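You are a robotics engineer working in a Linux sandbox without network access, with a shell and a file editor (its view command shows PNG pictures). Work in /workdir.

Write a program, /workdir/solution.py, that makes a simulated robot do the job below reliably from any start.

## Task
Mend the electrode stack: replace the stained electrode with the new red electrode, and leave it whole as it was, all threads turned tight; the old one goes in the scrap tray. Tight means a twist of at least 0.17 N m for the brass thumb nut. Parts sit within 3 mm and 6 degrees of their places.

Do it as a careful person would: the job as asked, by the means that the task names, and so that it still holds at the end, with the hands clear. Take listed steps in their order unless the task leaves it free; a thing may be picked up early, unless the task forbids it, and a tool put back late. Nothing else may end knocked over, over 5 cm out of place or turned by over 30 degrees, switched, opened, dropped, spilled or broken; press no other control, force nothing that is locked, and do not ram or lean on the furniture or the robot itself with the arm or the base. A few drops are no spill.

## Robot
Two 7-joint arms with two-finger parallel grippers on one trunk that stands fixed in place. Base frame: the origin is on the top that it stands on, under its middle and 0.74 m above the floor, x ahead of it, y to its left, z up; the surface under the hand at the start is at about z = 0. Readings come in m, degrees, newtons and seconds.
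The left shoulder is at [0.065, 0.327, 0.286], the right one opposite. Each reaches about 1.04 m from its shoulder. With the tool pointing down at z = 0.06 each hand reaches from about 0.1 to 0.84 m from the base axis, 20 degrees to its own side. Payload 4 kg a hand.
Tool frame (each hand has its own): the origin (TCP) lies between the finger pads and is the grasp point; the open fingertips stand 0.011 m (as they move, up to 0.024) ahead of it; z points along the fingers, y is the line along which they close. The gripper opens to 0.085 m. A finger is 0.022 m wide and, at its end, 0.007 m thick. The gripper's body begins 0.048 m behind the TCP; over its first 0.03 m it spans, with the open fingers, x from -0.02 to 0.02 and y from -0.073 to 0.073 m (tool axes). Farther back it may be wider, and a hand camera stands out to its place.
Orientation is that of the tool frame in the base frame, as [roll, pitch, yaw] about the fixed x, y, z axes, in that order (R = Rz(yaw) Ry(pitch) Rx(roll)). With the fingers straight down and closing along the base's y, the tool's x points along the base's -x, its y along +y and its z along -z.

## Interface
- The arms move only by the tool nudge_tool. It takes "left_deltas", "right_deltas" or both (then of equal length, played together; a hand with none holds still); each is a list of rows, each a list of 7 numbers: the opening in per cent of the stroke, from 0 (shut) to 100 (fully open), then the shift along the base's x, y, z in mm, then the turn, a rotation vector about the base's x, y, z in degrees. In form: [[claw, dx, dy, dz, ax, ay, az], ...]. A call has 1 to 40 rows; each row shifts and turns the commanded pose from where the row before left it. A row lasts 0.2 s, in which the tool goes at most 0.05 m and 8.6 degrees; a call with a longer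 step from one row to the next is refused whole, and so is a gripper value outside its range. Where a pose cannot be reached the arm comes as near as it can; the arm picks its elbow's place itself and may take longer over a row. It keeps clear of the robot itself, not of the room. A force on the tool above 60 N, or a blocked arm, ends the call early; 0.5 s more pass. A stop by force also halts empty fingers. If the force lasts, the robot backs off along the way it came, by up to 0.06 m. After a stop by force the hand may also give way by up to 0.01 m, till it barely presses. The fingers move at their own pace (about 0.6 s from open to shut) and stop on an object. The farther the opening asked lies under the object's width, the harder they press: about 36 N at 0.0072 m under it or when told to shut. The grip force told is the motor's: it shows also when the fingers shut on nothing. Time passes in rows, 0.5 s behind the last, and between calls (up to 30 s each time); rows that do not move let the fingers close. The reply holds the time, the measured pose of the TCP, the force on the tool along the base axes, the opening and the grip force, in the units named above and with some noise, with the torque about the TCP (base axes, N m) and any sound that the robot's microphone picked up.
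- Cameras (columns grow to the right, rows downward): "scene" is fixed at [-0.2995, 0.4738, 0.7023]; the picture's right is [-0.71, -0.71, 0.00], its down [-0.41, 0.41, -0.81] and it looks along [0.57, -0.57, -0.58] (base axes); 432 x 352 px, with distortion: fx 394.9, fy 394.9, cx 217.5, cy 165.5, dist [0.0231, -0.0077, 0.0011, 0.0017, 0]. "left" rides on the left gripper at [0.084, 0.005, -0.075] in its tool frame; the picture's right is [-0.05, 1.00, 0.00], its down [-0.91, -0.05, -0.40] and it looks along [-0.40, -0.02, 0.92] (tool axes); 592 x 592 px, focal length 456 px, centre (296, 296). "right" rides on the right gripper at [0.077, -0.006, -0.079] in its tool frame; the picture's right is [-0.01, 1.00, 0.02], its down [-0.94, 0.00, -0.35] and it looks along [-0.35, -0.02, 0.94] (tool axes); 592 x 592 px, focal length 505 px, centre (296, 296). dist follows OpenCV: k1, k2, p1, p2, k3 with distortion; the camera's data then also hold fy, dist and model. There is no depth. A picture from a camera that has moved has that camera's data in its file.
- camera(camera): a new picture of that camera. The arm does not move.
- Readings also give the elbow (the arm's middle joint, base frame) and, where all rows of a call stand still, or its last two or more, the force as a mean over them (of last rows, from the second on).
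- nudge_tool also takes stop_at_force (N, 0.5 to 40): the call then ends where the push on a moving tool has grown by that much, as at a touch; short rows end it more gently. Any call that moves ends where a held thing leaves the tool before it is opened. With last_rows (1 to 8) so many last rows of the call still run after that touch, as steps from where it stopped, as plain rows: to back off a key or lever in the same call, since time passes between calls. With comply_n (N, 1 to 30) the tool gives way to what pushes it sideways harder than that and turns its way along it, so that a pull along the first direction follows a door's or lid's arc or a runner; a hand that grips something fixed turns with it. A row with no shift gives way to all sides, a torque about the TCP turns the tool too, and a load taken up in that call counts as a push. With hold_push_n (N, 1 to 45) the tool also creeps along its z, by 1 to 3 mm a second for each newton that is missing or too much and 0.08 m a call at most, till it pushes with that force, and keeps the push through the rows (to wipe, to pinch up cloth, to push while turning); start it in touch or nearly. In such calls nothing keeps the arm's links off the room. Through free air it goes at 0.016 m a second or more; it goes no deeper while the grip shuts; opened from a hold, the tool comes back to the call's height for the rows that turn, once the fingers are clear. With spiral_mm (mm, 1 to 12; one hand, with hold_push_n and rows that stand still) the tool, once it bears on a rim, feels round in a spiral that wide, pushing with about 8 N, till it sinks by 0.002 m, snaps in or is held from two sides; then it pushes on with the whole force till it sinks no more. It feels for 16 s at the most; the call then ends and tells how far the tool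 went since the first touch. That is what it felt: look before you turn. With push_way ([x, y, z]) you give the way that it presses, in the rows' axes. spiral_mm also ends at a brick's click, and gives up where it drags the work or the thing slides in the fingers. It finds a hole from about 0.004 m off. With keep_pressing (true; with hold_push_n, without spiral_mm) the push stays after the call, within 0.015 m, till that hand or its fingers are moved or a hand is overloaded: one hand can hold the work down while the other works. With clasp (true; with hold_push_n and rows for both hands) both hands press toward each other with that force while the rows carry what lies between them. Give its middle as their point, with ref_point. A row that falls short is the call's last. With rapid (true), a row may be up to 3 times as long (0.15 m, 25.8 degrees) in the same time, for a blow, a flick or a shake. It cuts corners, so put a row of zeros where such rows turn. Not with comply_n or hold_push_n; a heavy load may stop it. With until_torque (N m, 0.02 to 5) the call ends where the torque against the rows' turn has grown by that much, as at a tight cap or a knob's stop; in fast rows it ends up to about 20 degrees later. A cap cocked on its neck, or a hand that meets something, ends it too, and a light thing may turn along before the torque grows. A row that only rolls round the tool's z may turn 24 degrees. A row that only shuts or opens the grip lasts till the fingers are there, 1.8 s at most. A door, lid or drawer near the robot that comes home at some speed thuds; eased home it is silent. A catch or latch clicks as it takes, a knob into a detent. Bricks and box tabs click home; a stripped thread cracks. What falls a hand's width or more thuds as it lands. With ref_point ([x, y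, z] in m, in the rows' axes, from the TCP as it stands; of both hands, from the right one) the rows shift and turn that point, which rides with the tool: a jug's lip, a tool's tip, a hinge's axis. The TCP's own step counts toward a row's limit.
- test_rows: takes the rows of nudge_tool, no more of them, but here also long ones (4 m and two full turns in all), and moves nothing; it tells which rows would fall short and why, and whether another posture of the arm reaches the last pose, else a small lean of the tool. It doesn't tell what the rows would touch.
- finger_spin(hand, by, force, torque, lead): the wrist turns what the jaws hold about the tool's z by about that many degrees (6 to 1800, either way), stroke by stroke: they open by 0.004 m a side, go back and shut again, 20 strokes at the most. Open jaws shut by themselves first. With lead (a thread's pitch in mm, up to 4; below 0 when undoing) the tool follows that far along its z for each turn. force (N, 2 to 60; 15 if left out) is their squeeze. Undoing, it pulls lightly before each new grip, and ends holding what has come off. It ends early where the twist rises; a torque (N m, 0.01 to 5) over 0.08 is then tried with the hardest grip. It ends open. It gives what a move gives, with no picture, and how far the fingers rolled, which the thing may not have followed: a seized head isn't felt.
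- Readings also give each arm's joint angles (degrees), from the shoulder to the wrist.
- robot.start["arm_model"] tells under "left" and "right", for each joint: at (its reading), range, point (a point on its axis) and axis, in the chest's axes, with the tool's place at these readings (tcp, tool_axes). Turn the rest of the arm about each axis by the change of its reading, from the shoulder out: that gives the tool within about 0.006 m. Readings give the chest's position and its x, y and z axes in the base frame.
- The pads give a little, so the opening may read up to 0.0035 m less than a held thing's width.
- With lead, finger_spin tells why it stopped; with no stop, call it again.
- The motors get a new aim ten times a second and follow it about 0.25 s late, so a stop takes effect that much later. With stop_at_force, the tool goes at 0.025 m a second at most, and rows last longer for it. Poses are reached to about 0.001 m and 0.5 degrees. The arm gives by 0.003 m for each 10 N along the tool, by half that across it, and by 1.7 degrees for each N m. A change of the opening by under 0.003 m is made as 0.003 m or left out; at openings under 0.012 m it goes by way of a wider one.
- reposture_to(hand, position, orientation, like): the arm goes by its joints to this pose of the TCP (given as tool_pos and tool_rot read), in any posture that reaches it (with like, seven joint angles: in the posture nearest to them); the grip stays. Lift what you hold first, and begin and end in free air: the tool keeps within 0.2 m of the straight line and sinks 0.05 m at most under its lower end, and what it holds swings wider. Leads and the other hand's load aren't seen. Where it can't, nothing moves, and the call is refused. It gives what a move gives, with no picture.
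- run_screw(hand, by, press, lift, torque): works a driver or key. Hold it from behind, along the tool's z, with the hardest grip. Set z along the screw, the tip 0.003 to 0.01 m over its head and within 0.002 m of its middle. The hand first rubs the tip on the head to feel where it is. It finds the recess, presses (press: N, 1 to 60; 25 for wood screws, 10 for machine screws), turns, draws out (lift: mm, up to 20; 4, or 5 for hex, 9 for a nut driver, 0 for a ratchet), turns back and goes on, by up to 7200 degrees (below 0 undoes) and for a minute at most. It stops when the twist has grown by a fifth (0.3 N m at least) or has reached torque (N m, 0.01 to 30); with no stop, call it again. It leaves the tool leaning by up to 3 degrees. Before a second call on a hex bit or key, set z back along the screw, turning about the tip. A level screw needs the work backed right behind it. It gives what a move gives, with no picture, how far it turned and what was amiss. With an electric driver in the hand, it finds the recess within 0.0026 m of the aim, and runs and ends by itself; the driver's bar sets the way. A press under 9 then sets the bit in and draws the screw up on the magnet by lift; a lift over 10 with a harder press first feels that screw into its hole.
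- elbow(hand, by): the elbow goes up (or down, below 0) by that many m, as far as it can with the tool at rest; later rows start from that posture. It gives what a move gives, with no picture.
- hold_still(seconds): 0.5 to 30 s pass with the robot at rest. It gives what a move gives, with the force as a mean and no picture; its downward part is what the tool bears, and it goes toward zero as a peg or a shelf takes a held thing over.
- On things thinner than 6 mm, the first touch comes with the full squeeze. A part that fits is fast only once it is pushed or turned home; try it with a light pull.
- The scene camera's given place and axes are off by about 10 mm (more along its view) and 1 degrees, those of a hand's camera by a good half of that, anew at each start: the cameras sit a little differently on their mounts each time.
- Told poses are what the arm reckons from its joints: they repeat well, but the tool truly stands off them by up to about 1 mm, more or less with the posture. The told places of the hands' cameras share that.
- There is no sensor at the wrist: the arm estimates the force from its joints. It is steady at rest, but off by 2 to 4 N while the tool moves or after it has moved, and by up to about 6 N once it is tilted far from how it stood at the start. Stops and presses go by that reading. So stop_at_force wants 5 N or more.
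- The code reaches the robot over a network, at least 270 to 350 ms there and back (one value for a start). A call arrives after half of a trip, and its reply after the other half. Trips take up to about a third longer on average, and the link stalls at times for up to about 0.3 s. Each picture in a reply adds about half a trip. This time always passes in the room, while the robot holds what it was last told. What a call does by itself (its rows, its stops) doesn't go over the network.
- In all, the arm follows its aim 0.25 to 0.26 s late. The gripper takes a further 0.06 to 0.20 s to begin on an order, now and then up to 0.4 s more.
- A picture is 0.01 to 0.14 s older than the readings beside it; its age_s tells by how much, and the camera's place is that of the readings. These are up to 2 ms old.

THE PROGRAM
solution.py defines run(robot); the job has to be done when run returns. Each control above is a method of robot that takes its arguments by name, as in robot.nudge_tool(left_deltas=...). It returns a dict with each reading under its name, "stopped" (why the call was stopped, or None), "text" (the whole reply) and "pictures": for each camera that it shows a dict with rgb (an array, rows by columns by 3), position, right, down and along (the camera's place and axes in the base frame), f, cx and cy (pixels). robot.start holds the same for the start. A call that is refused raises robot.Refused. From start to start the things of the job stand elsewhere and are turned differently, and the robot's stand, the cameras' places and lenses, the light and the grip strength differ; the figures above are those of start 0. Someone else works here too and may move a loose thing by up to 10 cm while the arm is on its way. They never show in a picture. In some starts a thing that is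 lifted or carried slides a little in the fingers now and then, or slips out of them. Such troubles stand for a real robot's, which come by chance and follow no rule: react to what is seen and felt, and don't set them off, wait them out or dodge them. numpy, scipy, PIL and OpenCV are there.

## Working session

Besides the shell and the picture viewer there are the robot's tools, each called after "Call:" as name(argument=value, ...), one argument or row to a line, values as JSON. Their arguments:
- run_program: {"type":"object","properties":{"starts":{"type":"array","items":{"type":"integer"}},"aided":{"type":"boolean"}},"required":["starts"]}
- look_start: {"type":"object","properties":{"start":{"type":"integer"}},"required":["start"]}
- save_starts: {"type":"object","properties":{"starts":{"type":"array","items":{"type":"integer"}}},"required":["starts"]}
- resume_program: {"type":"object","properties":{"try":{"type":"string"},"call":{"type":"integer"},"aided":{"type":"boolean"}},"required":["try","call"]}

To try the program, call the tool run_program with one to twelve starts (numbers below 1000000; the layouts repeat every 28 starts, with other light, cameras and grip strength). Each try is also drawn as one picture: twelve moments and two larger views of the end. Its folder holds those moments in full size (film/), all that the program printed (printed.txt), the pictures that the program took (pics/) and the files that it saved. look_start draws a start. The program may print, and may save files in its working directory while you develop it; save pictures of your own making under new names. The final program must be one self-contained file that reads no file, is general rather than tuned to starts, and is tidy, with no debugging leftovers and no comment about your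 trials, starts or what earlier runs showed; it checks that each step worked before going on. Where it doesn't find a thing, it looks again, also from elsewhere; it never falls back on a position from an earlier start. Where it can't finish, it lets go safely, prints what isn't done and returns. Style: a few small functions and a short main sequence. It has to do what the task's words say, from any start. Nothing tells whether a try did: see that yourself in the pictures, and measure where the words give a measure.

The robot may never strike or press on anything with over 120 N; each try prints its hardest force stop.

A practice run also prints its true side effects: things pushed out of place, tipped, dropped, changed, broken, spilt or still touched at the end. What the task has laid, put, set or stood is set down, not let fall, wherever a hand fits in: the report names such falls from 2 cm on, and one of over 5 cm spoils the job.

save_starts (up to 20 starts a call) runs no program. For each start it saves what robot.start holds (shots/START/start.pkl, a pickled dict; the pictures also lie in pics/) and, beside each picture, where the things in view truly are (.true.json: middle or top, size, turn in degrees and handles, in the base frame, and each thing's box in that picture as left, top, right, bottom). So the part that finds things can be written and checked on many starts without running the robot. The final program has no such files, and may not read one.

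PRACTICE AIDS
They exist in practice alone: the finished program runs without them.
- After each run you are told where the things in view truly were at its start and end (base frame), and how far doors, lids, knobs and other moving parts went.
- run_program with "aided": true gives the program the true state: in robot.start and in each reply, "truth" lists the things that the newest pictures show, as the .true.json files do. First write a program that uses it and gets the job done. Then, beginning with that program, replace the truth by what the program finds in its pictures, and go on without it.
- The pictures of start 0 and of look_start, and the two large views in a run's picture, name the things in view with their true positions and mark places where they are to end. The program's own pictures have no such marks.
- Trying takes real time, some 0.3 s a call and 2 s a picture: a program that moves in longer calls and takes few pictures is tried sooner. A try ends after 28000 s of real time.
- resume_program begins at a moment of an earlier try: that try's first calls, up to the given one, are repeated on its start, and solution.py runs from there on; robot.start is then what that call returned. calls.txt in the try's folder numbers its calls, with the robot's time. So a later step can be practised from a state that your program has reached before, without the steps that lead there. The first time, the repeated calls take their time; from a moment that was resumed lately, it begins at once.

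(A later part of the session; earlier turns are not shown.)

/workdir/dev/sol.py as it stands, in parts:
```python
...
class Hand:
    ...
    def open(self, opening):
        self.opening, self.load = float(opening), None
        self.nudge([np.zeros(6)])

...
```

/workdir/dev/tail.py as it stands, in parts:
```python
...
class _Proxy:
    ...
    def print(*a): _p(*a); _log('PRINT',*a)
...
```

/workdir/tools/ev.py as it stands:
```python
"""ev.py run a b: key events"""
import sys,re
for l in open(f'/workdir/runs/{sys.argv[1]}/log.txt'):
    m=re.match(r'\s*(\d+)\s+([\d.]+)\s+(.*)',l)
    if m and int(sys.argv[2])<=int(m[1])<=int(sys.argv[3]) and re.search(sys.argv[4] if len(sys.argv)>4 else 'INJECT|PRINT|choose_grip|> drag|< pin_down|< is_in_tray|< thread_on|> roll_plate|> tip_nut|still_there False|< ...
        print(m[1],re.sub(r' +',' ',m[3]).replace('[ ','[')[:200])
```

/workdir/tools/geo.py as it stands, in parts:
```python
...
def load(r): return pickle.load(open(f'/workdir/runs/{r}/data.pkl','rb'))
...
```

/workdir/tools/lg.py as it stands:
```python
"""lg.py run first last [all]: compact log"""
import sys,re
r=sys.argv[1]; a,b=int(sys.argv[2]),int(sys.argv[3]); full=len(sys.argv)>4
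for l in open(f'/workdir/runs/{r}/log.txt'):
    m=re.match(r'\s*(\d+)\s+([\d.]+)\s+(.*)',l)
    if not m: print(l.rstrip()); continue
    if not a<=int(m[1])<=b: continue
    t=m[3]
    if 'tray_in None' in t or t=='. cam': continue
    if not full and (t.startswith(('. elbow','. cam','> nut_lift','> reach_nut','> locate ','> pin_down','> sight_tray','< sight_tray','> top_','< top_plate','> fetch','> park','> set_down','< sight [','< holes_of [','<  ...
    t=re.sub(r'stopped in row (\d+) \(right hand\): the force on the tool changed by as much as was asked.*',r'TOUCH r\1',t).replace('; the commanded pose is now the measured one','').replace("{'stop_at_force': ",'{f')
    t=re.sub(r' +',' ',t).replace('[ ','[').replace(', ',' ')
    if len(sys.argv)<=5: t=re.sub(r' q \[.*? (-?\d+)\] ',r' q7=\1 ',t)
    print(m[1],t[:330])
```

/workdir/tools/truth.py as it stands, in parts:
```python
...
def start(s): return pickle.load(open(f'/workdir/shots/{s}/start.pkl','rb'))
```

```bash
cd /workdir && grep -n "hardest" runs/045_start70/log.txt | head -3 | cut -c1-200; python tools/ev.py 045_start70 0 900 | head -60
```

```text
392:224  695.9    . repos 0  [ 0.4452 -0.3269  0.3897] [180.0, 0.0, 0.0] F [0.6, -0.6, 0.9] w 0.0307 q [ 2 10  2 81  0 90  0] e0.70 stops so far: 1, the hardest at 60 N stopped (left hand): the force 
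393:225  696.9    . nudge 1  [ 0.445  -0.3264  0.37  ] [-180.0, 0.0, 0.0] F [-1.7, -0.2, 0.7] w 0.0307 q [ 2 10  2 84  0 86  0] e0.70 stops so far: 1, the hardest at 60 N
394:226  699.8    . nudge 10  [ 0.4205 -0.0003  0.3699] [179.8, 0.1, -74.8] F [0.4, -0.6, 1.2] w 0.0295 q [  55   25   23   64  -10   93 -110] e0.67 stops so far: 1, the hardest at 60 N
143 INJECT yellow electrode call 1 row 6 of 17
144 PRINT the yellow electrode slipped out of the fingers
183 < pin_down True <stained electrode [0.1796 -0.1574 0.0146] -59.5>
186 < is_in_tray True
191 < pin_down True <red electrode [0.1078 -0.0124 0.0128] -57.3>
191 < choose_grip G(180, -12, 0, -0.015, 0.016)
201 INJECT red electrode call 3 row 9 of 14
202 PRINT the red electrode slipped out of the fingers
212 < pin_down True <red electrode [0.2832 -0.1673 0.0247] -1.4 fallen TILT180>
212 < choose_grip G(0, 0, 0, 0, 0.016)
221 > roll_plate <red electrode [0.2832 -0.1673 0.0247] -1.4 fallen TILT180>
254 < pin_down True <red electrode [0.0858 0.18 0.0103] -26.9 TILT180>
254 < choose_grip G(0, 0, 0, 0, 0.016)
264 > roll_plate <red electrode [0.0858 0.18 0.0103] -26.9 TILT180>
291 < pin_down True <red electrode [0.0841 0.1802 0.0099] -25.8 TILT180>
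291 < choose_grip G(0, 0, 0, 0, 0.016)
300 > roll_plate <red electrode [0.0841 0.1802 0.0099] -25.8 TILT180>
327 < pin_down True <red electrode [0.0829 0.1798 0.0099] -25.4 TILT180>
327 < choose_grip G(0, 0, 0, 0, 0.016)
337 > roll_plate <red electrode [0.0829 0.1798 0.0099] -25.4 TILT180>
364 < pin_down True <red electrode [0.0843 0.1798 0.0096] -25.8 TILT180>
364 < choose_grip G(0, 0, 0, 0, 0.016)
375 > roll_plate <red electrode [0.0843 0.1798 0.0096] -25.8 TILT180>
402 < pin_down True <red electrode [0.0843 0.1795 0.0105] -25.9 TILT180>
402 < choose_grip G(0, 0, 0, 0, 0.016)
411 > roll_plate <red electrode [0.0843 0.1795 0.0105] -25.9 TILT180>
438 < pin_down True <red electrode [0.083 0.18 0.0095] -25.8 TILT180>
438 < choose_grip G(0, 0, 0, 0, 0.016)
448 > roll_plate <red electrode [0.083 0.18 0.0095] -25.8 TILT180>
475 < pin_down True <red electrode [0.0833 0.1793 0.0098] -26.0 TILT180>
475 < choose_grip G(0, 0, 0, 0, 0.016)
485 > roll_plate <red electrode [0.0833 0.1793 0.0098] -26.0 TILT180>
512 < pin_down True <red electrode [0.0813 0.1749 0.0104] -26.7 TILT180>
512 < choose_grip G(0, 0, 0, 0, 0.016)
522 > roll_plate <red electrode [0.0813 0.1749 0.0104] -26.7 TILT180>
549 < pin_down True <red electrode [0.0838 0.1803 0.0102] -26.0 TILT180>
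549 < choose_grip G(0, 0, 0, 0, 0.016)
558 > roll_plate <red electrode [0.0838 0.1803 0.0102] -26.0 TILT180>
583 PRINT Stopped: the red electrode could not be picked up. Not done: stack rebuilt with the red electrode; both nuts tight.
585 PRINT calls 585 sim 1560.5 cpu 51
```

```bash
cd /workdir && python tools/lg.py 045_start77 325 345 all q
```

```text
325 . nudge 12 [0.5006 -0.2662 0.2202] [179.9 -12.1 160.2] F [-0.9 1.0 0.2] w 0.0443 q [-13 34 -30 82 10 78 143] e0.64
326 . nudge 5 [0.501 -0.2646 0.0644] [-179.8 -11.7 160.1] F [1.0 0.6 0.4] w 0.0443 q [-11 46 -27 93 16 56 140] e0.58
327 . nudge 1 [0.5014 -0.2659 0.064 ] [179.8 -11.9 160.2] F [0.2 -0.8 0.1] w 0.0443 q [-12 46 -27 93 16 56 140] e0.58
327 > reach_round <yellow electrode [0.4614 -0.2514 0.0076] 160.0 fallen> P([0.4922 -0.2626 0.02 ] 340.0 [4.1 11.3 0. ])
327 < still_there True
328 . nudge 12 {f6} [0.4915 -0.2622 0.0193] [-179.9 -12.3 159.6] F [0.5 0.0 1.8] w 0.0443 q [-10 50 -25 96 18 50 138] e0.56
328 < still_there True
328 < reach_round True
329 . nudge 1 [0.4916 -0.2623 0.0197] [-179.9 -12.3 159.7] F [0.2 0.1 1.9] w 0.0288 q [-10 50 -26 96 18 50 138] e0.56
330 . nudge 4 [0.5008 -0.2662 0.0643] [-180.0 -11.9 160.3] F [1.5 0.5 -1.5] w 0.0288 q [-11 46 -26 93 16 56 141] e0.58
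330 < pick True
330 > park <yellow electrode [0.4614 -0.2514 0.0076] 160.0 fallen>
330 < free_spot [[0.34 0.196 0.0087] -276.5807]
330 > set_down <yellow electrode [0.4614 -0.2514 0.0076] 160.0 fallen> [0.34 0.196 0.0087] -276.5807
331 . nudge 6 [0.501 -0.2663 0.2581] [-180.0 -11.9 160.3] F [0.7 2.4 -3.7] w 0.0288 q [-14 32 -32 78 10 84 143] e0.64
332 . nudge 14 [0.3541 0.1064 0.2546] [-177.2 -17.9 83.6] F [2.9 -1.6 -0.9] w 0.0288 q [33 25 -22 90 -3 53 33] e0.67 stops so far: 1 the hardest at 60 N stopped in row 14 (right hand): the force on the tool passed its limit at 60 N (the readings are from after the stop) (hand on the other arm)
332 ! set_down GiveUp('the hand met something on its way')
332 ! park GiveUp('the hand met something on its way')
332 ! fetch GiveUp('the hand met something on its way')
332 ! install GiveUp('the hand met something on its way')
332 PRINT Stopped: the hand met something on its way. Not done: stack rebuilt with the red electrode; both nuts tight.
332 > stand_clear
332 > park <yellow electrode [0.4614 -0.2514 0.0076] 160.0 fallen>
332 < free_spot [[0.34 0.196 0.0087] -276.5807]
332 > set_down <yellow electrode [0.4614 -0.2514 0.0076] 160.0 fallen> [0.34 0.196 0.0087] -276.5807
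333 . nudge 2 [0.3371 0.137 0.2582] [-175.1 -18.8 80.8] F [0.0 1.5 0.8] w 0.0288 q [37 26 -23 87 -3 53 27] e0.66 stops so far: 2 the hardest at 78 N stopped in row 2 (left hand): the force on the tool passed its limit at 78 N (the readings are from after the stop) (hand on the other arm)
333 ! set_down GiveUp('the hand met something on its way')
333 ! park GiveUp('the hand met something on its way')
334 . nudge 40 {f6} [0.3407 0.1337 0.0984] [-175.1 -17.5 80.4] F [2.0 0.8 -0.6] w 0.0288 q [38 39 -20 99 1 30 28] e0.61 stops so far: 2 the hardest at 78 N
335 . nudge 27 {f6} [0.3412 0.1342 0.0221] [-175.1 -17.5 80.4] F [1.1 0.5 1.0] w 0.0288 q [40 48 -19 101 2 20 28] e0.57 stops so far: 2 the hardest at 78 N TOUCH r21
336 . nudge 30 {f6} [0.3405 0.1341 0.0218] [-175.4 -17.4 80.5] F [0.5 0.1 1.4] w 0.0288 q [40 47 -18 101 2 20 28] e0.57 stops so far: 2 the hardest at 78 N TOUCH r5
337 . nudge 1 [0.3407 0.1341 0.0217] [-175.1 -17.9 80.4] F [0.6 0.9 0.6] w 0.0403 q [39 48 -19 102 2 19 29] e0.57 stops so far: 2 the hardest at 78 N
338 . nudge 16 [0.3344 0.1286 0.2605] [-170.2 -13.1 79.6] F [-0.2 0.6 -1.0] w 0.0403 q [36 30 -24 80 -3 64 26] e0.65 stops so far: 3 the hardest at 78 N stopped in row 16 (right hand): the arm was blocked (hand on the other arm)
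338 PRINT calls 338 sim 982.8 cpu 9
```

```bash
cd /workdir && grep -n "LEFT" runs/045_start70/log.txt | head -24 | sed -E 's/ +/ /g' | sed -E 's/\[ 0\.4452.*e0\.70//' | cut -c1-520
```

```text
1: 1 2.7 . nudge 10 [ 0.4697 -0.2727 0.4507] [179.9, 0.0, 180.0] F [-0.7, 0.5, 1.7] w 0.0853 q [-31 28 -75 62 29 108 148] e0.66 LEFT [0.4374, 0.1386, 0.4494] [-180.0, -0.1, -180.0] [1.2, -0.8, -1.7] 0.0853 [ 3 20 -39 60 13 104 143] [0.199, 0.3288, 0.6829]
2: 2 7.3 . repos 0 [ 0.4698 -0.2729 0.4502] [-180.0, 0.0, 180.0] F [-0.8, 0.5, 1.7] w 0.0853 q [-31 28 -75 62 29 108 148] e0.66 LEFT [0.12, 0.6198, 0.5] [-180.0, 0.1, -0.1] [1.6, -2.6, -2.1] 0.0853 [-67 0 11 71 0 109 78] [0.0538, 0.3298, 0.7071]
392:224 695.9 . repos 0  stops so far: 1, the hardest at 60 N stopped (left hand): the force on the tool passed its limit at 60 N (the readings are from after the stop); the commanded pose is now the measured one LEFT [0.3248, 0.4874, 0.4124] [172.1, -27.4, -41.5] [-3.1, -2.1, 2.9] 0.0856 [-63 4 -7 90 -26 98 99] [0.067, 0.356, 0.7063]
396:228 703.8 . nudge 0 [ 0.4188 -0.0009 0.4392] [-179.6, -0.1, -75.2] F [-0.9, -0.7, 0.6] w 0.0295 q [ 54 26 23 49 -10 106 -111] e0.66 stops so far: 1, the hardest at 60 N LEFT [0.3384, 0.4544, 0.3518] [178.9, -28.1, -42.0] [-30.2, -11.4, 23.2] 0.0465 [-61 -2 -8 107 -29 80 102] [0.0471, 0.318, 0.7059]
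397:229 705.2 . nudge 0 [ 0.4189 -0.0008 0.4391] [-179.6, -0.1, -75.2] F [-0.5, -0.6, 0.5] w 0.0295 q [ 54 26 23 49 -10 106 -111] e0.66 stops so far: 1, the hardest at 60 N LEFT [0.3399, 0.4526, 0.3448] [174.6, -27.9, -41.3] [-18.9, -7.5, 9.8] 0.0 [-60 1 -9 106 -28 82 100] [0.0579, 0.3379, 0.707]
398:230 706.7 . nudge 0 [ 0.419 -0.0006 0.439 ] [-179.7, -0.1, -75.2] F [-0.4, -0.6, 0.5] w 0.0295 q [ 54 26 23 49 -10 106 -111] e0.66 stops so far: 1, the hardest at 60 N LEFT [0.3371, 0.4422, 0.3352] [172.7, -28.0, -41.5] [-23.4, -24.4, -10.2] 0.045 [-60 2 -9 107 -28 82 100] [0.06, 0.3409, 0.7061]
399:231 709.3 . nudge 0 [ 0.4192 -0.0006 0.4386] [-179.7, -0.2, -75.2] F [-0.6, -0.5, 0.6] w 0.0295 q [ 54 26 23 50 -10 106 -111] e0.66 stops so far: 1, the hardest at 60 N LEFT [0.3238, 0.4867, 0.4107] [171.1, -27.5, -41.6] [2.0, -1.9, -4.1] 0.0456 [-62 4 -6 90 -25 98 99] [0.0689, 0.3589, 0.7049]
403:234 719.3 . repos 0 [ 0.4451 -0.3269 0.3896] [-179.9, 0.0, 0.0] F [-1.0, -0.6, 0.3] w 0.0295 q [ 3 10 3 81 -1 90 0] e0.70 stops so far: 1, the hardest at 60 N LEFT [0.1194, 0.6198, 0.5003] [-179.8, 0.0, -0.1] [1.4, -0.9, -1.9] 0.0453 [-71 0 8 71 0 109 79] [0.054, 0.329, 0.707]
457:267 795.3 . repos 0 [ 0.4451 -0.3271 0.39 ] [179.8, 0.1, 0.0] F [0.4, -1.2, 1.5] w 0.0291 q [ 1 10 1 80 0 90 0] e0.70 stops so far: 2, the hardest at 100 N stopped (left hand): the force on the tool passed its limit at 100 N (the readings are from after the stop); the commanded pose is now the measured one LEFT [0.3002, 0.5329, 0.4083] [172.3, -20.9, -37.5] [1.1, -0.5, -3.5] 0.0453 [-68 5 -9 86 -19 98 96] [0.07, 0.3682, 0.7051]
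461:271 804.1 . nudge 0 [0.4196 0.0012 0.4384] [179.9, -0.3, -75.0] F [-0.4, 0.4, 1.7] w 0.0291 q [ 53 27 22 48 -10 106 -111] e0.66 stops so far: 3, the hardest at 100 N stopped in row 7 (left hand): the force on the tool passed its limit at 79 N (the readings are from after the stop); the commanded pose is now the measured one LEFT [0.3024, 0.5299, 0.3952] [-178.6, -21.2, -38.0] [0.9, -0.4, -1.7] 0.0453 [-68 -1 -7 96 -21 88 100] [0.051, 0.323, 0.706]
462:272 805.6 . nudge 0 [0.4194 0.0012 0.4384] [179.9, -0.3, -75.0] F [-0.1, 0.4, 1.5] w 0.0291 q [ 53 27 22 48 -10 106 -111] e0.66 stops so far: 3, the hardest at 100 N LEFT [0.3025, 0.5293, 0.3952] [179.6, -20.8, -38.2] [2.0, -1.1, -2.4] 0.0 [-68 0 -8 94 -21 90 99] [0.0551, 0.3309, 0.707]
463:273 807.0 . nudge 0 [0.4194 0.0012 0.4384] [179.9, -0.3, -75.0] F [-0.1, 0.4, 1.5] w 0.0291 q [ 53 27 22 48 -10 106 -111] e0.66 stops so far: 3, the hardest at 100 N LEFT [0.3019, 0.5286, 0.396] [179.8, -20.9, -38.3] [-0.9, -4.7, -0.3] 0.0453 [-68 0 -8 94 -21 90 99] [0.054, 0.329, 0.7071]
464:274 809.6 . nudge 0 [0.4194 0.0012 0.4384] [179.9, -0.3, -75.0] F [-0.1, 0.4, 1.6] w 0.0291 q [ 53 27 22 48 -10 106 -111] e0.66 stops so far: 3, the hardest at 100 N LEFT [0.2797, 0.5473, 0.4699] [179.7, -20.8, -38.2] [0.0, 0.3, -3.2] 0.0453 [-69 1 -4 79 -21 104 99] [0.0581, 0.3389, 0.7069]
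468:277 819.4 . repos 0 [ 0.4454 -0.3267 0.3899] [-179.8, 0.1, -0.1] F [-0.4, -0.3, 1.0] w 0.0291 q [ 3 10 3 80 -1 90 0] e0.70 stops so far: 3, the hardest at 100 N LEFT [0.12, 0.6197, 0.5002] [-179.8, 0.0, 0.1] [2.7, 0.0, -3.2] 0.0453 [-74 0 4 71 0 109 78] [0.054, 0.329, 0.7068]
512:303 885.0 . repos 0 [ 0.4447 -0.3274 0.3896] [-180.0, 0.1, 0.2] F [-2.1, 0.2, 1.4] w 0.0291 q [ 0 10 0 81 0 90 0] e0.70 stops so far: 4, the hardest at 174 N stopped (left hand): the force on the tool passed its limit at 174 N (the readings are from after the stop); the commanded pose is now the measured one LEFT [0.3304, 0.4978, 0.4163] [161.9, -25.2, -20.3] [1.3, -0.5, -2.0] 0.0453 [-70 6 -13 88 -27 99 80] [0.0692, 0.372, 0.7039]
516:307 892.4 . nudge 0 [ 0.4198 -0.0013 0.4387] [-180.0, -0.4, -75.3] F [-0.3, 0.4, 0.2] w 0.0291 q [ 55 27 26 49 -12 107 -110] e0.66 stops so far: 5, the hardest at 174 N stopped in row 6 (left hand): the force on the tool passed its limit at 73 N (the readings are from after the stop); the commanded pose is now the measured one LEFT [0.3311, 0.4917, 0.4079] [171.9, -26.1, -20.1] [-2.0, 0.4, -0.3] 0.0456 [-70 -2 -12 96 -28 89 82] [0.049, 0.316, 0.7059]
517:308 894.0 . nudge 0 [ 0.4199 -0.0012 0.4388] [-180.0, -0.4, -75.3] F [-0.9, -0.4, 0.5] w 0.0291 q [ 55 27 26 49 -12 106 -110] e0.66 stops so far: 5, the hardest at 174 N LEFT [0.3331, 0.4921, 0.4062] [168.7, -25.8, -19.7] [1.4, -0.8, -3.3] 0.0 [-70 0 -12 95 -27 91 81] [0.055, 0.333, 0.7069]
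518:309 895.5 . nudge 0 [ 0.4199 -0.0012 0.4388] [-180.0, -0.3, -75.3] F [-0.9, -0.5, 0.5] w 0.0291 q [ 55 27 26 49 -12 106 -110] e0.66 stops so far: 5, the hardest at 174 N LEFT [0.3329, 0.4917, 0.4065] [168.9, -25.8, -19.8] [0.2, -3.8, -1.4] 0.0453 [-70 0 -12 95 -27 91 81] [0.055, 0.3321, 0.7071]
519:310 898.2 . nudge 0 [ 0.4199 -0.0012 0.4388] [-180.0, -0.4, -75.3] F [-0.9, -0.4, 0.5] w 0.0291 q [ 55 27 26 49 -12 106 -110] e0.66 stops so far: 5, the hardest at 174 N LEFT [0.3056, 0.5181, 0.4766] [168.7, -25.8, -19.7] [2.3, -1.4, -3.2] 0.0453 [-72 2 -8 80 -27 106 80] [0.0588, 0.343, 0.7061]
523:313 908.2 . repos 0 [ 0.4448 -0.3268 0.3897] [179.9, 0.2, 0.0] F [-1.6, 1.0, 0.8] w 0.0291 q [ 1 10 1 80 0 90 0] e0.70 stops so far: 5, the hardest at 174 N LEFT [0.1192, 0.6201, 0.4998] [-179.9, -0.1, 0.0] [2.5, -2.3, -1.6] 0.0453 [-77 0 2 71 0 109 79] [0.054, 0.33, 0.707]
568:340 973.2 . repos 0 [ 0.4447 -0.3274 0.3898] [-180.0, -0.1, 0.0] F [0.7, -0.2, 1.3] w 0.0291 q [ 1 10 1 81 0 90 0] e0.70 stops so far: 6, the hardest at 174 N stopped (left hand): the force on the tool passed its limit at 134 N (the readings are from after the stop); the commanded pose is now the measured one LEFT [0.3299, 0.4812, 0.4044] [172.7, -31.8, -41.9] [0.3, -3.6, 1.5] 0.0453 [-74 4 -16 93 -29 96 102] [0.0632, 0.359, 0.706]
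572:344 981.0 . nudge 0 [ 0.4202 -0.0004 0.4387] [-180.0, -0.1, -75.3] F [-0.3, 0.5, 0.5] w 0.0291 q [ 53 26 22 49 -10 106 -111] e0.66 stops so far: 7, the hardest at 174 N stopped in row 9 (left hand): the force on the tool passed its limit at 60 N (the readings are from after the stop); the commanded pose is now the measured one LEFT [0.3421, 0.4533, 0.3603] [-179.3, -32.2, -43.0] [1.1, -2.3, -0.9] 0.0453 [-73 -2 -16 108 -33 82 107] [0.049, 0.3121, 0.7059]
573:345 983.1 . nudge 0 [ 0.4202 -0.0005 0.4386] [-180.0, -0.1, -75.3] F [-0.2, 0.9, 0.7] w 0.0291 q [ 53 26 22 49 -10 106 -111] e0.66 stops so far: 7, the hardest at 174 N LEFT [0.3419, 0.4532, 0.3597] [179.4, -32.1, -42.7] [1.8, 0.2, -1.9] 0.0 [-73 -2 -16 107 -32 82 106] [0.05, 0.318, 0.706]
574:346 984.5 . nudge 0 [ 0.4202 -0.0005 0.4386] [-180.0, -0.1, -75.2] F [-0.2, 0.8, 0.6] w 0.0291 q [ 53 26 22 49 -10 106 -111] e0.66 stops so far: 7, the hardest at 174 N LEFT [0.3419, 0.4532, 0.3596] [179.4, -32.1, -42.7] [1.8, 0.1, -1.9] 0.045 [-73 -2 -16 107 -32 82 106] [0.05, 0.318, 0.706]
```

```bash
cd /workdir && for s in 74 75 77 79 80 76 78; do echo == $s; grep "LEFT" runs/045_start$s/log.txt | grep repos | sed -E 's/ +/ /g' | sed -E 's/repos 0 .* e0\.[0-9]+//' | cut -c1-420; done
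```

```text
== 74
 2 7.8 .  LEFT [0.1201, 0.6206, 0.4999] [180.0, 0.0, 0.1] [-0.1, -0.9, -1.0] 0.085 [-67 0 11 71 0 109 78] [0.054, 0.3309, 0.707]
== 75
 2 8.5 .  LEFT [0.1199, 0.6202, 0.5] [180.0, -0.1, 0.0] [-0.6, 0.2, 0.9] 0.0851 [-68 0 11 71 0 109 79] [0.054, 0.33, 0.7069]
== 77
 2 8.6 .  LEFT [0.1201, 0.6198, 0.5004] [179.7, 0.1, -0.2] [1.2, 1.8, -2.1] 0.0853 [-40 -1 38 72 1 110 78] [0.0519, 0.332, 0.7071]
297 888.0 .  LEFT [0.3863, 0.1246, 0.4203] [-170.9, -89.9, -83.9] [0.4, 0.7, -1.5] 0.0853 [-65 25 -57 134 -82 70 148] [0.124, 0.4899, 0.67]
== 79
 2 8.4 .  LEFT [0.1196, 0.6201, 0.4996] [-179.9, 0.0, 0.1] [1.3, -0.1, 0.7] 0.0851 [-66 -1 12 72 0 109 78] [0.054, 0.3299, 0.707]
== 80
 2 7.2 .  LEFT [0.1203, 0.6198, 0.4999] [180.0, -0.1, -0.1] [1.8, -2.1, -0.4] 0.0851 [-79 0 0 71 0 109 79] [0.054, 0.3299, 0.707]
311 965.8 .  LEFT [0.3869, 0.1235, 0.4201] [23.2, -90.0, 81.7] [-1.7, -2.4, -0.1] 0.0851 [-64 25 -56 134 -82 71 148] [0.1268, 0.4891, 0.67]
326 1001.1 .  LEFT [0.1198, 0.6203, 0.5] [179.8, -0.2, -0.2] [1.3, -0.8, -2.8] 0.044 [-78 0 0 71 0 109 79] [0.0551, 0.3309, 0.7069]
350 1051.5 .  LEFT [0.3866, 0.1232, 0.4201] [-120.5, -89.9, -134.4] [-3.6, -0.5, -0.9] 0.044 [-64 25 -56 134 -83 71 148] [0.126, 0.4879, 0.67]
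365 1090.6 .  LEFT [0.1199, 0.6196, 0.5003] [-179.8, -0.1, 0.1] [1.4, 0.1, -1.4] 0.0444 [-86 0 -7 71 0 109 79] [0.054, 0.3293, 0.707]
== 76
 2 12.7 .  LEFT [0.1199, 0.6202, 0.4995] [-179.9, -0.2, -0.2] [3.4, -1.2, -1.5] 0.0853 [-55 -1 24 72 0 109 79] [0.0529, 0.33, 0.7071]
== 78
 2 7.5 .  LEFT [0.1194, 0.6198, 0.5003] [-180.0, -0.2, 0.0] [0.2, 0.5, 0.6] 0.0852 [-55 -1 24 72 0 109 78] [0.0531, 0.3301, 0.7072]
```

```bash
cd /workdir && python tools/lg.py 045_start77 294 318 all | cut -c1-330
```

```text
294 . nudge 3 [0.3092 0.1798 0.0628] [-179.8 0.1 84.4] F [1.1 0.9 -0.7] w 0.0292 q7=0 e0.54
294 < pick True
294 > roll_plate <yellow electrode [0.3089 0.18 0.0073] 84.0 TILT180>
294 > untwist
295 . nudge 10 [0.3098 0.1805 0.3898] [-179.8 0.1 84.4] F [0.7 0.4 -0.1] w 0.0288 q7=11 e0.60
296 . repos 0 [0.4452 -0.3272 0.3896] [-179.9 0.0 0.0] F [1.2 0.2 -0.8] w 0.0288 q7=0 e0.70
297 . repos 0 [0.4454 -0.3268 0.3896] [-179.9 0.0 0.1] F [0.6 -0.7 -0.7] w 0.0288 q7=0 e0.70 LEFT [0.3863 0.1246 0.4203] [-170.9 -89.9 -83.9] [0.4 0.7 -1.5] 0.0853 [-65 25 -57 134 -82 70 148] [0.124 0.4899 0.67]
298 . nudge 1 [0.4454 -0.3266 0.37 ] [-179.9 0.0 0.1] F [1.3 0.4 -2.4] w 0.0288 q7=0 e0.70
299 . nudge 10 [0.4204 0.0003 0.3697] [179.8 -0.2 -74.9] F [0.8 0.2 -1.1] w 0.0288 q7=-110 e0.67
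300 . nudge 2 [0.4206 -0.0003 0.4383] [-179.9 0.1 -75.4] F [1.8 0.8 -2.0] w 0.0288 q7=-111 e0.66
301 . nudge 0 [0.4204 -0.0003 0.4382] [-179.9 0.1 -75.4] F [1.8 0.4 -1.0] w 0.0288 q7=-111 e0.66 LEFT [0.4075 0.0471 0.4204] [-169.3 -89.9 -85.6] [-2.5 0.8 -1.8] 0.0451 [-49 26 -58 133 -99 60 154] [0.1731 0.471 0.666]
302 . nudge 0 [0.4194 -0.0005 0.4386] [180.0 0.1 -75.3] F [-0.9 -1.1 -1.9] w 0.0288 q7=-111 e0.66 LEFT [0.4073 0.0478 0.4206] [-162.8 -89.9 -91.9] [-0.7 1.6 -0.6] 0.0288 [-49 26 -58 134 -99 60 155] [0.1721 0.4709 0.666]
303 . nudge 1 [0.4198 -0.0004 0.4386] [180.0 0.1 -75.3] F [0.3 0.4 -1.0] w 0.0443 q7=-111 e0.66
304 . nudge 2 [0.4204 -0.0002 0.4783] [-179.9 0.1 -74.8] F [-0.1 0.7 -0.7] w 0.0443 q7=-111 e0.65
305 . nudge 0 [0.4203 -0.0002 0.4782] [-179.9 0.1 -74.8] F [-0.2 0.6 -0.5] w 0.0443 q7=-111 e0.65 LEFT [0.4071 0.0476 0.4199] [-172.3 89.5 112.4] [0.2 0.4 -2.3] 0.0288 [-56 36 -73 133 -98 47 -24] [0.1859 0.533 0.6319]
306 . nudge 8 {f6} [0.42 0.0004 0.4383] [-179.9 0.1 -74.8] F [0.4 -0.8 0.4] w 0.0443 q7=-111 e0.66
307 . nudge 1 [0.4197 0.0001 0.4385] [180.0 0.1 -75.3] F [0.3 0.5 -1.0] w 0.0292 q7=-111 e0.66
308 . nudge 0 [0.42 0.0002 0.438 ] [-179.9 0.1 -75.3] F [1.2 0.7 -2.3] w 0.0292 q7=-111 e0.66 LEFT [0.4071 0.0474 0.4202] [174.2 89.4 99.0] [-0.4 -0.1 -2.3] 0.0443 [-56 35 -73 133 -98 47 -24] [0.185 0.5329 0.633]
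309 . nudge 0 [0.42 0.0002 0.4382] [-179.9 0.1 -75.3] F [1.2 1.1 -2.2] w 0.0292 q7=-111 e0.66 LEFT [0.3862 0.1251 0.4209] [174.9 89.5 99.9] [-1.2 -0.8 -1.1] 0.0443 [-74 36 -75 134 -79 55 -35] [0.1161 0.5639 0.6309]
309 > untwist
310 . nudge 1 [0.4199 0.0001 0.4389] [-179.9 0.1 -75.3] F [1.4 0.7 -1.5] w 0.0292 q7=-111 e0.66
311 . repos 0 [0.4675 -0.2543 0.4044] [-179.1 1.2 -19.9] F [-0.2 1.7 -1.2] w 0.0 q7=-28 e0.69 heard: thud stopped (right hand): the held thing left the tool
311 ! untwist Dropped('the yellow electrode slipped out of the fingers')
311 ! roll_plate Dropped('the yellow electrode slipped out of the fingers')
311 ! fetch Dropped('the yellow electrode slipped out of the fingers')
311 PRINT the yellow electrode slipped out of the fingers
312 . nudge 1 [0.4675 -0.2534 0.4044] [-179.1 1.2 -19.9] F [0.1 1.1 -0.9] w 0.0443 q7=-28 e0.69
313 . nudge 1 [0.4675 -0.2534 0.4044] [-179.1 1.2 -19.9] F [0.1 1.1 -1.0] w 0.0443 q7=-28 e0.69
313 > top_colour
314 . nudge 1 [0.4672 -0.2539 0.3698] [-179.1 1.2 -19.9] F [1.7 0.4 0.8] w 0.0443 q7=-28 e0.69
315 . nudge 14 [0.3118 0.0334 0.3698] [-179.8 0.1 83.4] F [1.1 -0.4 -1.2] w 0.0443 q7=22 e0.68
316 . nudge 6 [0.3118 0.0336 0.1758] [179.8 -0.1 83.2] F [1.8 0.0 0.3] w 0.0443 q7=17 e0.66
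317 . cam TRUE yellow electrode [0.462 -0.251 0.0] y160.0 t0 z[-0.007 0.008];
317 < top_colour red
317 > fetch <yellow electrode [0.4675 -0.2543 0.4044] 84.0 fallen TILT180>
317 > pick <yellow electrode [0.4675 -0.2543 0.4044] 84.0 fallen TILT180>
317 > locate <yellow electrode [0.4675 -0.2543 0.4044] 84.0 fallen TILT180>
317 > pin_down <yellow electrode [0.4675 -0.2543 0.4044] 84.0 fallen TILT180>
318 . nudge 6 [0.3114 0.0335 0.3716] [179.8 -0.1 83.3] F [-0.2 0.6 -0.9] w 0.0443 q7=21 e0.68
```

Call:
look_start(
  start=70,
)

```text
time: 0.0
left_tool_pos: [0.438, 0.1386, 0.3398]
left_tool_rot: [-180.0, 0.0, -180.0]
left_force: [-0.2, 0.0, 0.0]
left_torque: [0.01, -0.02, -0.02]
left_gripper_width: 0.0853
left_grip_force: 0.1
left_joint angles: [-0.1, 19.5, -38.5, 81.2, 12.1, 83.5, 141.8]
left_elbow: [0.1969, 0.3371, 0.684]
right_tool_pos: [0.4699, -0.2728, 0.3383]
right_tool_rot: [-180.0, 0.0, 180.0]
right_force: [0.1, 0.0, 0.4]
right_torque: [0.03, 0.05, -0.02]
right_gripper_width: 0.0853
right_grip_force: 0.0
right_joint angles: [-37.3, 30.8, -75.6, 82.7, 29.8, 89.0, 143.3]
right_elbow: [0.221, -0.4662, 0.65]
chest position: [0.0001, 0.0, 0.2857]
chest axes: [[1.0, 0.0, 0.0], [0.0, 1.0, 0.0], [0.0, 0.0, 1.0]]
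pictures: runs/046_start70/pics/000_scene.png, runs/046_start70/pics/000_right.png, runs/046_start70/pics/000_left.png
```

View /workdir/runs/046_start70/pics/000_scene.png

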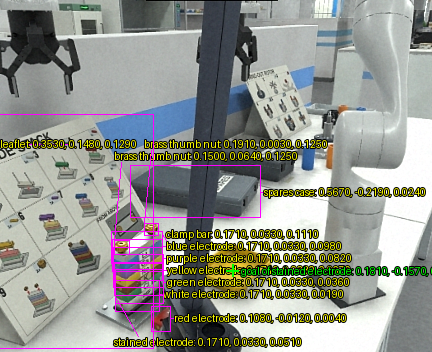

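```bash
cd /workdir && ls shots | head -40; ls shots/0 shots/0/pics 2>/dev/null; ls runs/045_start70 runs/045_start70/film; cat tools/mont.py
```

```text
0
1
10
100014
11
12
13
14
15
16
17
18
19
2
20
21
22
23
24
25
26
27
28
29
3
4
42
43
48
5
500020
56
6
7
70
8
9
98
shots/0:
pics
start.pkl

shots/0/pics:
000_left.json
000_left.png
000_left.true.json
000_right.json
000_right.png
000_right.true.json
000_scene.json
000_scene.png
000_scene.true.json
runs/045_start70:
calls.txt
film
film.png
log.txt
pics
printed.txt
replies.pkl
solution.py

runs/045_start70/film:
00_0s.png
01_29s.png
02_54s.png
03_89s.png
04_238s.png
05_415s.png
06_517s.png
07_638s.png
08_788s.png
09_1031s.png
10_1275s.png
11_1561s.png
import sys,cv2,numpy as np,glob,os
def mont(files,out,cols=3,size=592,label=True):
    ims=[]
    for f in files:
        im=cv2.imread(f) if isinstance(f,str) else f
        im=cv2.resize(im,(size,size),interpolation=cv2.INTER_AREA if im.shape[0]>size else cv2.INTER_CUBIC)
        if label and isinstance(f,str): cv2.putText(im,os.path.basename(f)[:-4],(3,14),0,0.5,(0,255,255),1)
        ims.append(im)
    while len(ims)%cols: ims.append(np.zeros_like(ims[0]))
    cv2.imwrite(out,np.vstack([np.hstack(ims[i:i+cols]) for i in range(0,len(ims),cols)]))
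if __name__=='__main__':
    mont(sys.argv[4:],sys.argv[1],int(sys.argv[2]),int(sys.argv[3]))
```

```bash
cd /workdir && python - <<'E'
import sys; sys.path.insert(0,'tools')
import cv2,numpy as np,pickle
ims=[]
for s in range(28):
    d=pickle.load(open(f'shots/{s}/start.pkl','rb')); im=d['pictures']['scene']['rgb'][...,::-1].copy()
    im=cv2.resize(im,(288,235),interpolation=cv2.INTER_AREA); cv2.putText(im,str(s),(5,25),0,0.8,(0,0,255),2); ims.append(im)
ims+= [np.zeros_like(ims[0])]*2
cv2.imwrite('out/scenes.png',np.vstack([np.hstack(ims[i:i+6]) for i in range(0,30,6)]))
d=pickle.load(open('shots/70/start.pkl','rb')); im=d['pictures']['scene']['rgb'][...,::-1]
cv2.imwrite('out/scene70.png',cv2.resize(im,None,fx=3,fy=3,interpolation=cv2.INTER_CUBIC))
print({k:v for k,v in d['pictures']['scene'].items() if k!='rgb'})
E
```

```text
{'position': array([-0.457 ,  0.1609,  0.471 ]), 'right': array([-0.3939, -0.9191,  0.    ]), 'down': array([-0.3372,  0.1445, -0.9303]), 'along': array([ 0.8551, -0.3664, -0.3669]), 'f': 417.7, 'cx': 211.1, 'cy': 182.0, 'fy': 417.3, 'dist': array([ 0.074 , -0.0275,  0.0029, -0.0001,  0.    ]), 'model': 'radial', 'age_s': 0.093}
```

View /workdir/out/scenes.png

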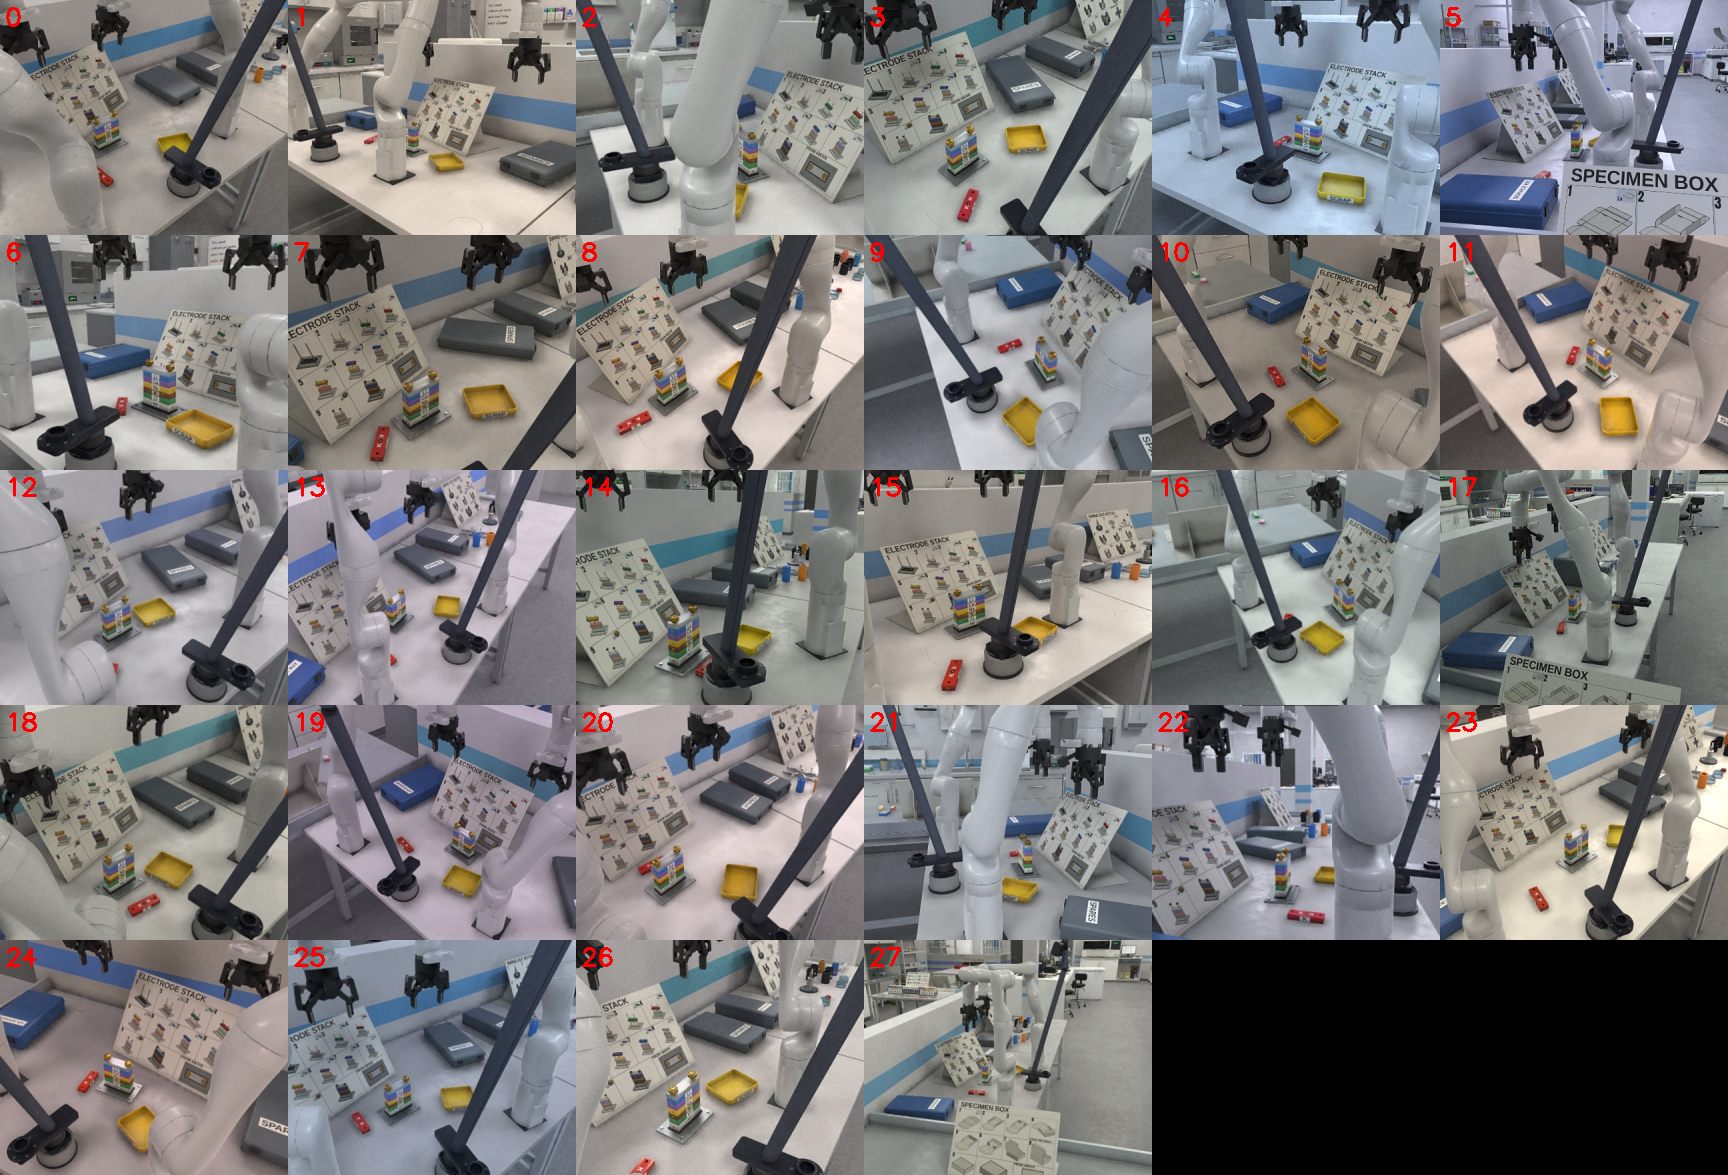

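View /workdir/out/scene70.png

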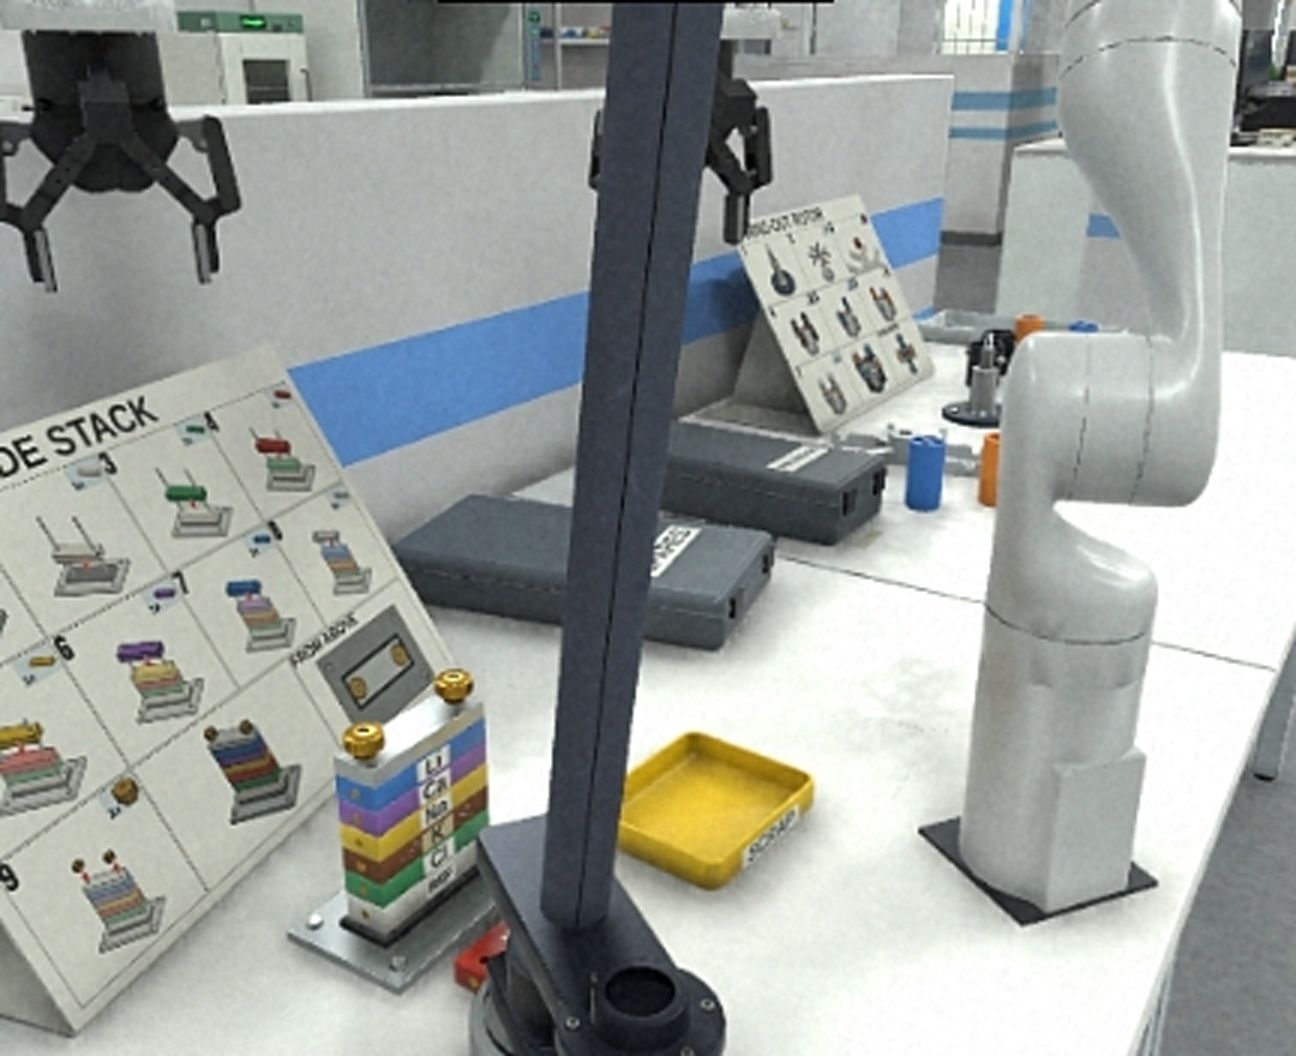

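```bash
cd /workdir && python - <<'E'
import cv2,numpy as np,pickle,json
np.set_printoptions(precision=3,suppress=True)
p=pickle.load(open('shots/70/start.pkl','rb'))['pictures']['scene']
K=np.array([[p['f'],0,p['cx']],[0,p['fy'],p['cy']],[0,0,1]])
A=np.column_stack([p['right'],p['down'],p['along']])
def ray(u,v):
    x=cv2.undistortPoints(np.array([[[u/3,v/3]]],float),K,p['dist'])[0,0]; return A@[x[0],x[1],1]
e=p['position']
def onz(u,v,z=0): r=ray(u,v); return e+r*(z-e[2])/r[2]
a,b=onz(510,495),onz(740,395); print(a,b)
d=(b-a)/np.linalg.norm(b-a); n=np.array([-d[1],d[0],0]); print('normal',n,'dist',n@a)
for u,v in((250,110),(590,98),(950,78)):
    r=ray(u,v); print(e+r*(n@(a-e))/(n@r))
for q in ([.12,.62],[.3248,.4874],[.306,.424],[.42,0],[.445,-.327],[.33,.1],[.27,.2],[.3,.1]): print(q,n[:2]@(a[:2]-q))
# wall relative to the leaflet/stack in other layouts
for s in range(28):
    t=json.load(open(f'shots/{s}/pics/000_scene.true.json'))
    t=t if isinstance(t,list) else t.get('things',t)
    o={x['name']:x for x in t}
    print(s,[(k,o[k].get('centre'),o[k].get('yaw')) for k in o if k in('leaflet','clamp bar')])
E
```

```text
[ 0.842 -0.243  0.   ] [ 1.137 -0.693  0.   ]
normal [0.837 0.548 0.   ] dist 0.5718571535756551
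[0.672 0.017 0.423]
[ 0.934 -0.383  0.42 ]
[ 1.543 -1.313  0.42 ]
[0.12, 0.62] 0.13190648060226928
[0.3248, 0.4874] 0.0331685343712544
[0.306, 0.424] 0.0836199072093292
[0.42, 0] 0.22044140083371686
[0.445, -0.327] 0.37860701957822956
[0.33, 0.1] 0.2409792647777306
[0.27, 0.2] 0.2364160035258918
[0.3, 0.1] 0.2660803899735834
0 [('clamp bar', [0.321, 0.058, 0.115], -98.0), ('leaflet', [0.53, 0.024, 0.132], -78.0)]
1 [('clamp bar', [0.265, -0.195, 0.104], -92.0), ('leaflet', [0.507, -0.223, 0.127], -102.0)]
2 [('clamp bar', [0.289, 0.007, 0.111], -83.0), ('leaflet', [0.505, -0.012, 0.128], -87.0)]
3 [('clamp bar', [0.32, 0.002, 0.11], -77.0), ('leaflet', [0.575, -0.003, 0.129], -80.0)]
4 [('clamp bar', [0.244, 0.034, 0.113], -88.0), ('leaflet', [0.483, -0.055, 0.132], -103.0)]
5 [('clamp bar', [0.297, -0.09, 0.115], -82.0), ('leaflet', [0.554, -0.16, 0.131], -90.0)]
6 [('clamp bar', [0.328, 0.027, 0.124], -101.0), ('leaflet', [0.612, -0.002, 0.13], -102.0)]
7 [('clamp bar', [0.323, -0.045, 0.118], -85.0), ('leaflet', [0.532, 0.035, 0.13], -69.0)]
8 [('clamp bar', [0.27, 0.033, 0.125], -75.0), ('leaflet', [0.504, 0.055, 0.131], -57.0)]
9 [('clamp bar', [0.251, -0.005, 0.118], -95.0), ('leaflet', [0.477, 0.038, 0.129], -96.0)]
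10 [('clamp bar', [0.323, 0.042, 0.11], -100.0), ('leaflet', [0.574, 0.06, 0.124], -89.0)]
11 [('clamp bar', [0.248, 0.034, 0.116], -94.0), ('leaflet', [0.497, 0.077, 0.125], -96.0)]
12 [('clamp bar', [0.328, 0.025, 0.112], -98.0), ('leaflet', [0.573, 0.007, 0.129], -82.0)]
13 [('clamp bar', [0.296, 0.03, 0.114], -78.0), ('leaflet', [0.436, 0.192, 0.132], -79.0)]
14 [('clamp bar', [0.171, 0.033, 0.111], -56.0), ('leaflet', [0.353, 0.148, 0.129], -43.0)]
15 [('clamp bar', [0.234, -0.054, 0.118], -95.0), ('leaflet', [0.439, -0.094, 0.127], -81.0)]
16 [('clamp bar', [0.318, 0.014, 0.118], -104.0), ('leaflet', [0.521, 0.083, 0.127], -101.0)]
17 [('clamp bar', [0.252, 0.009, 0.107], -95.0), ('leaflet', [0.483, -0.056, 0.124], -97.0)]
18 [('clamp bar', [0.3, 0.052, 0.112], -97.0), ('leaflet', [0.546, -0.039, 0.128], -83.0)]
19 [('clamp bar', [0.294, -0.076, 0.111], -98.0), ('leaflet', [0.47, -0.042, 0.13], -100.0)]
20 [('clamp bar', [0.322, 0.066, 0.116], -85.0), ('leaflet', [0.594, 0.025, 0.125], -80.0)]
21 [('clamp bar', [0.312, 0.034, 0.106], -97.0), ('leaflet', [0.534, 0.031, 0.125], -91.0)]
22 [('clamp bar', [0.311, 0.011, 0.102], -82.0), ('leaflet', [0.548, 0.116, 0.125], -89.0)]
23 [('clamp bar', [0.322, -0.093, 0.113], -75.0), ('leaflet', [0.571, 0.027, 0.124], -70.0)]
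24 [('clamp bar', [0.275, 0.021, 0.108], -78.0), ('leaflet', [0.503, -0.038, 0.131], -89.0)]
25 [('clamp bar', [0.292, 0.041, 0.109], -79.0), ('leaflet', [0.499, 0.199, 0.13], -66.0)]
26 [('clamp bar', [0.279, -0.089, 0.122], -92.0), ('leaflet', [0.55, -0.164, 0.131], -97.0)]
27 [('clamp bar', [0.313, 0.008, 0.125], -84.0), ('leaflet', [0.523, -0.051, 0.132], -97.0)]
```

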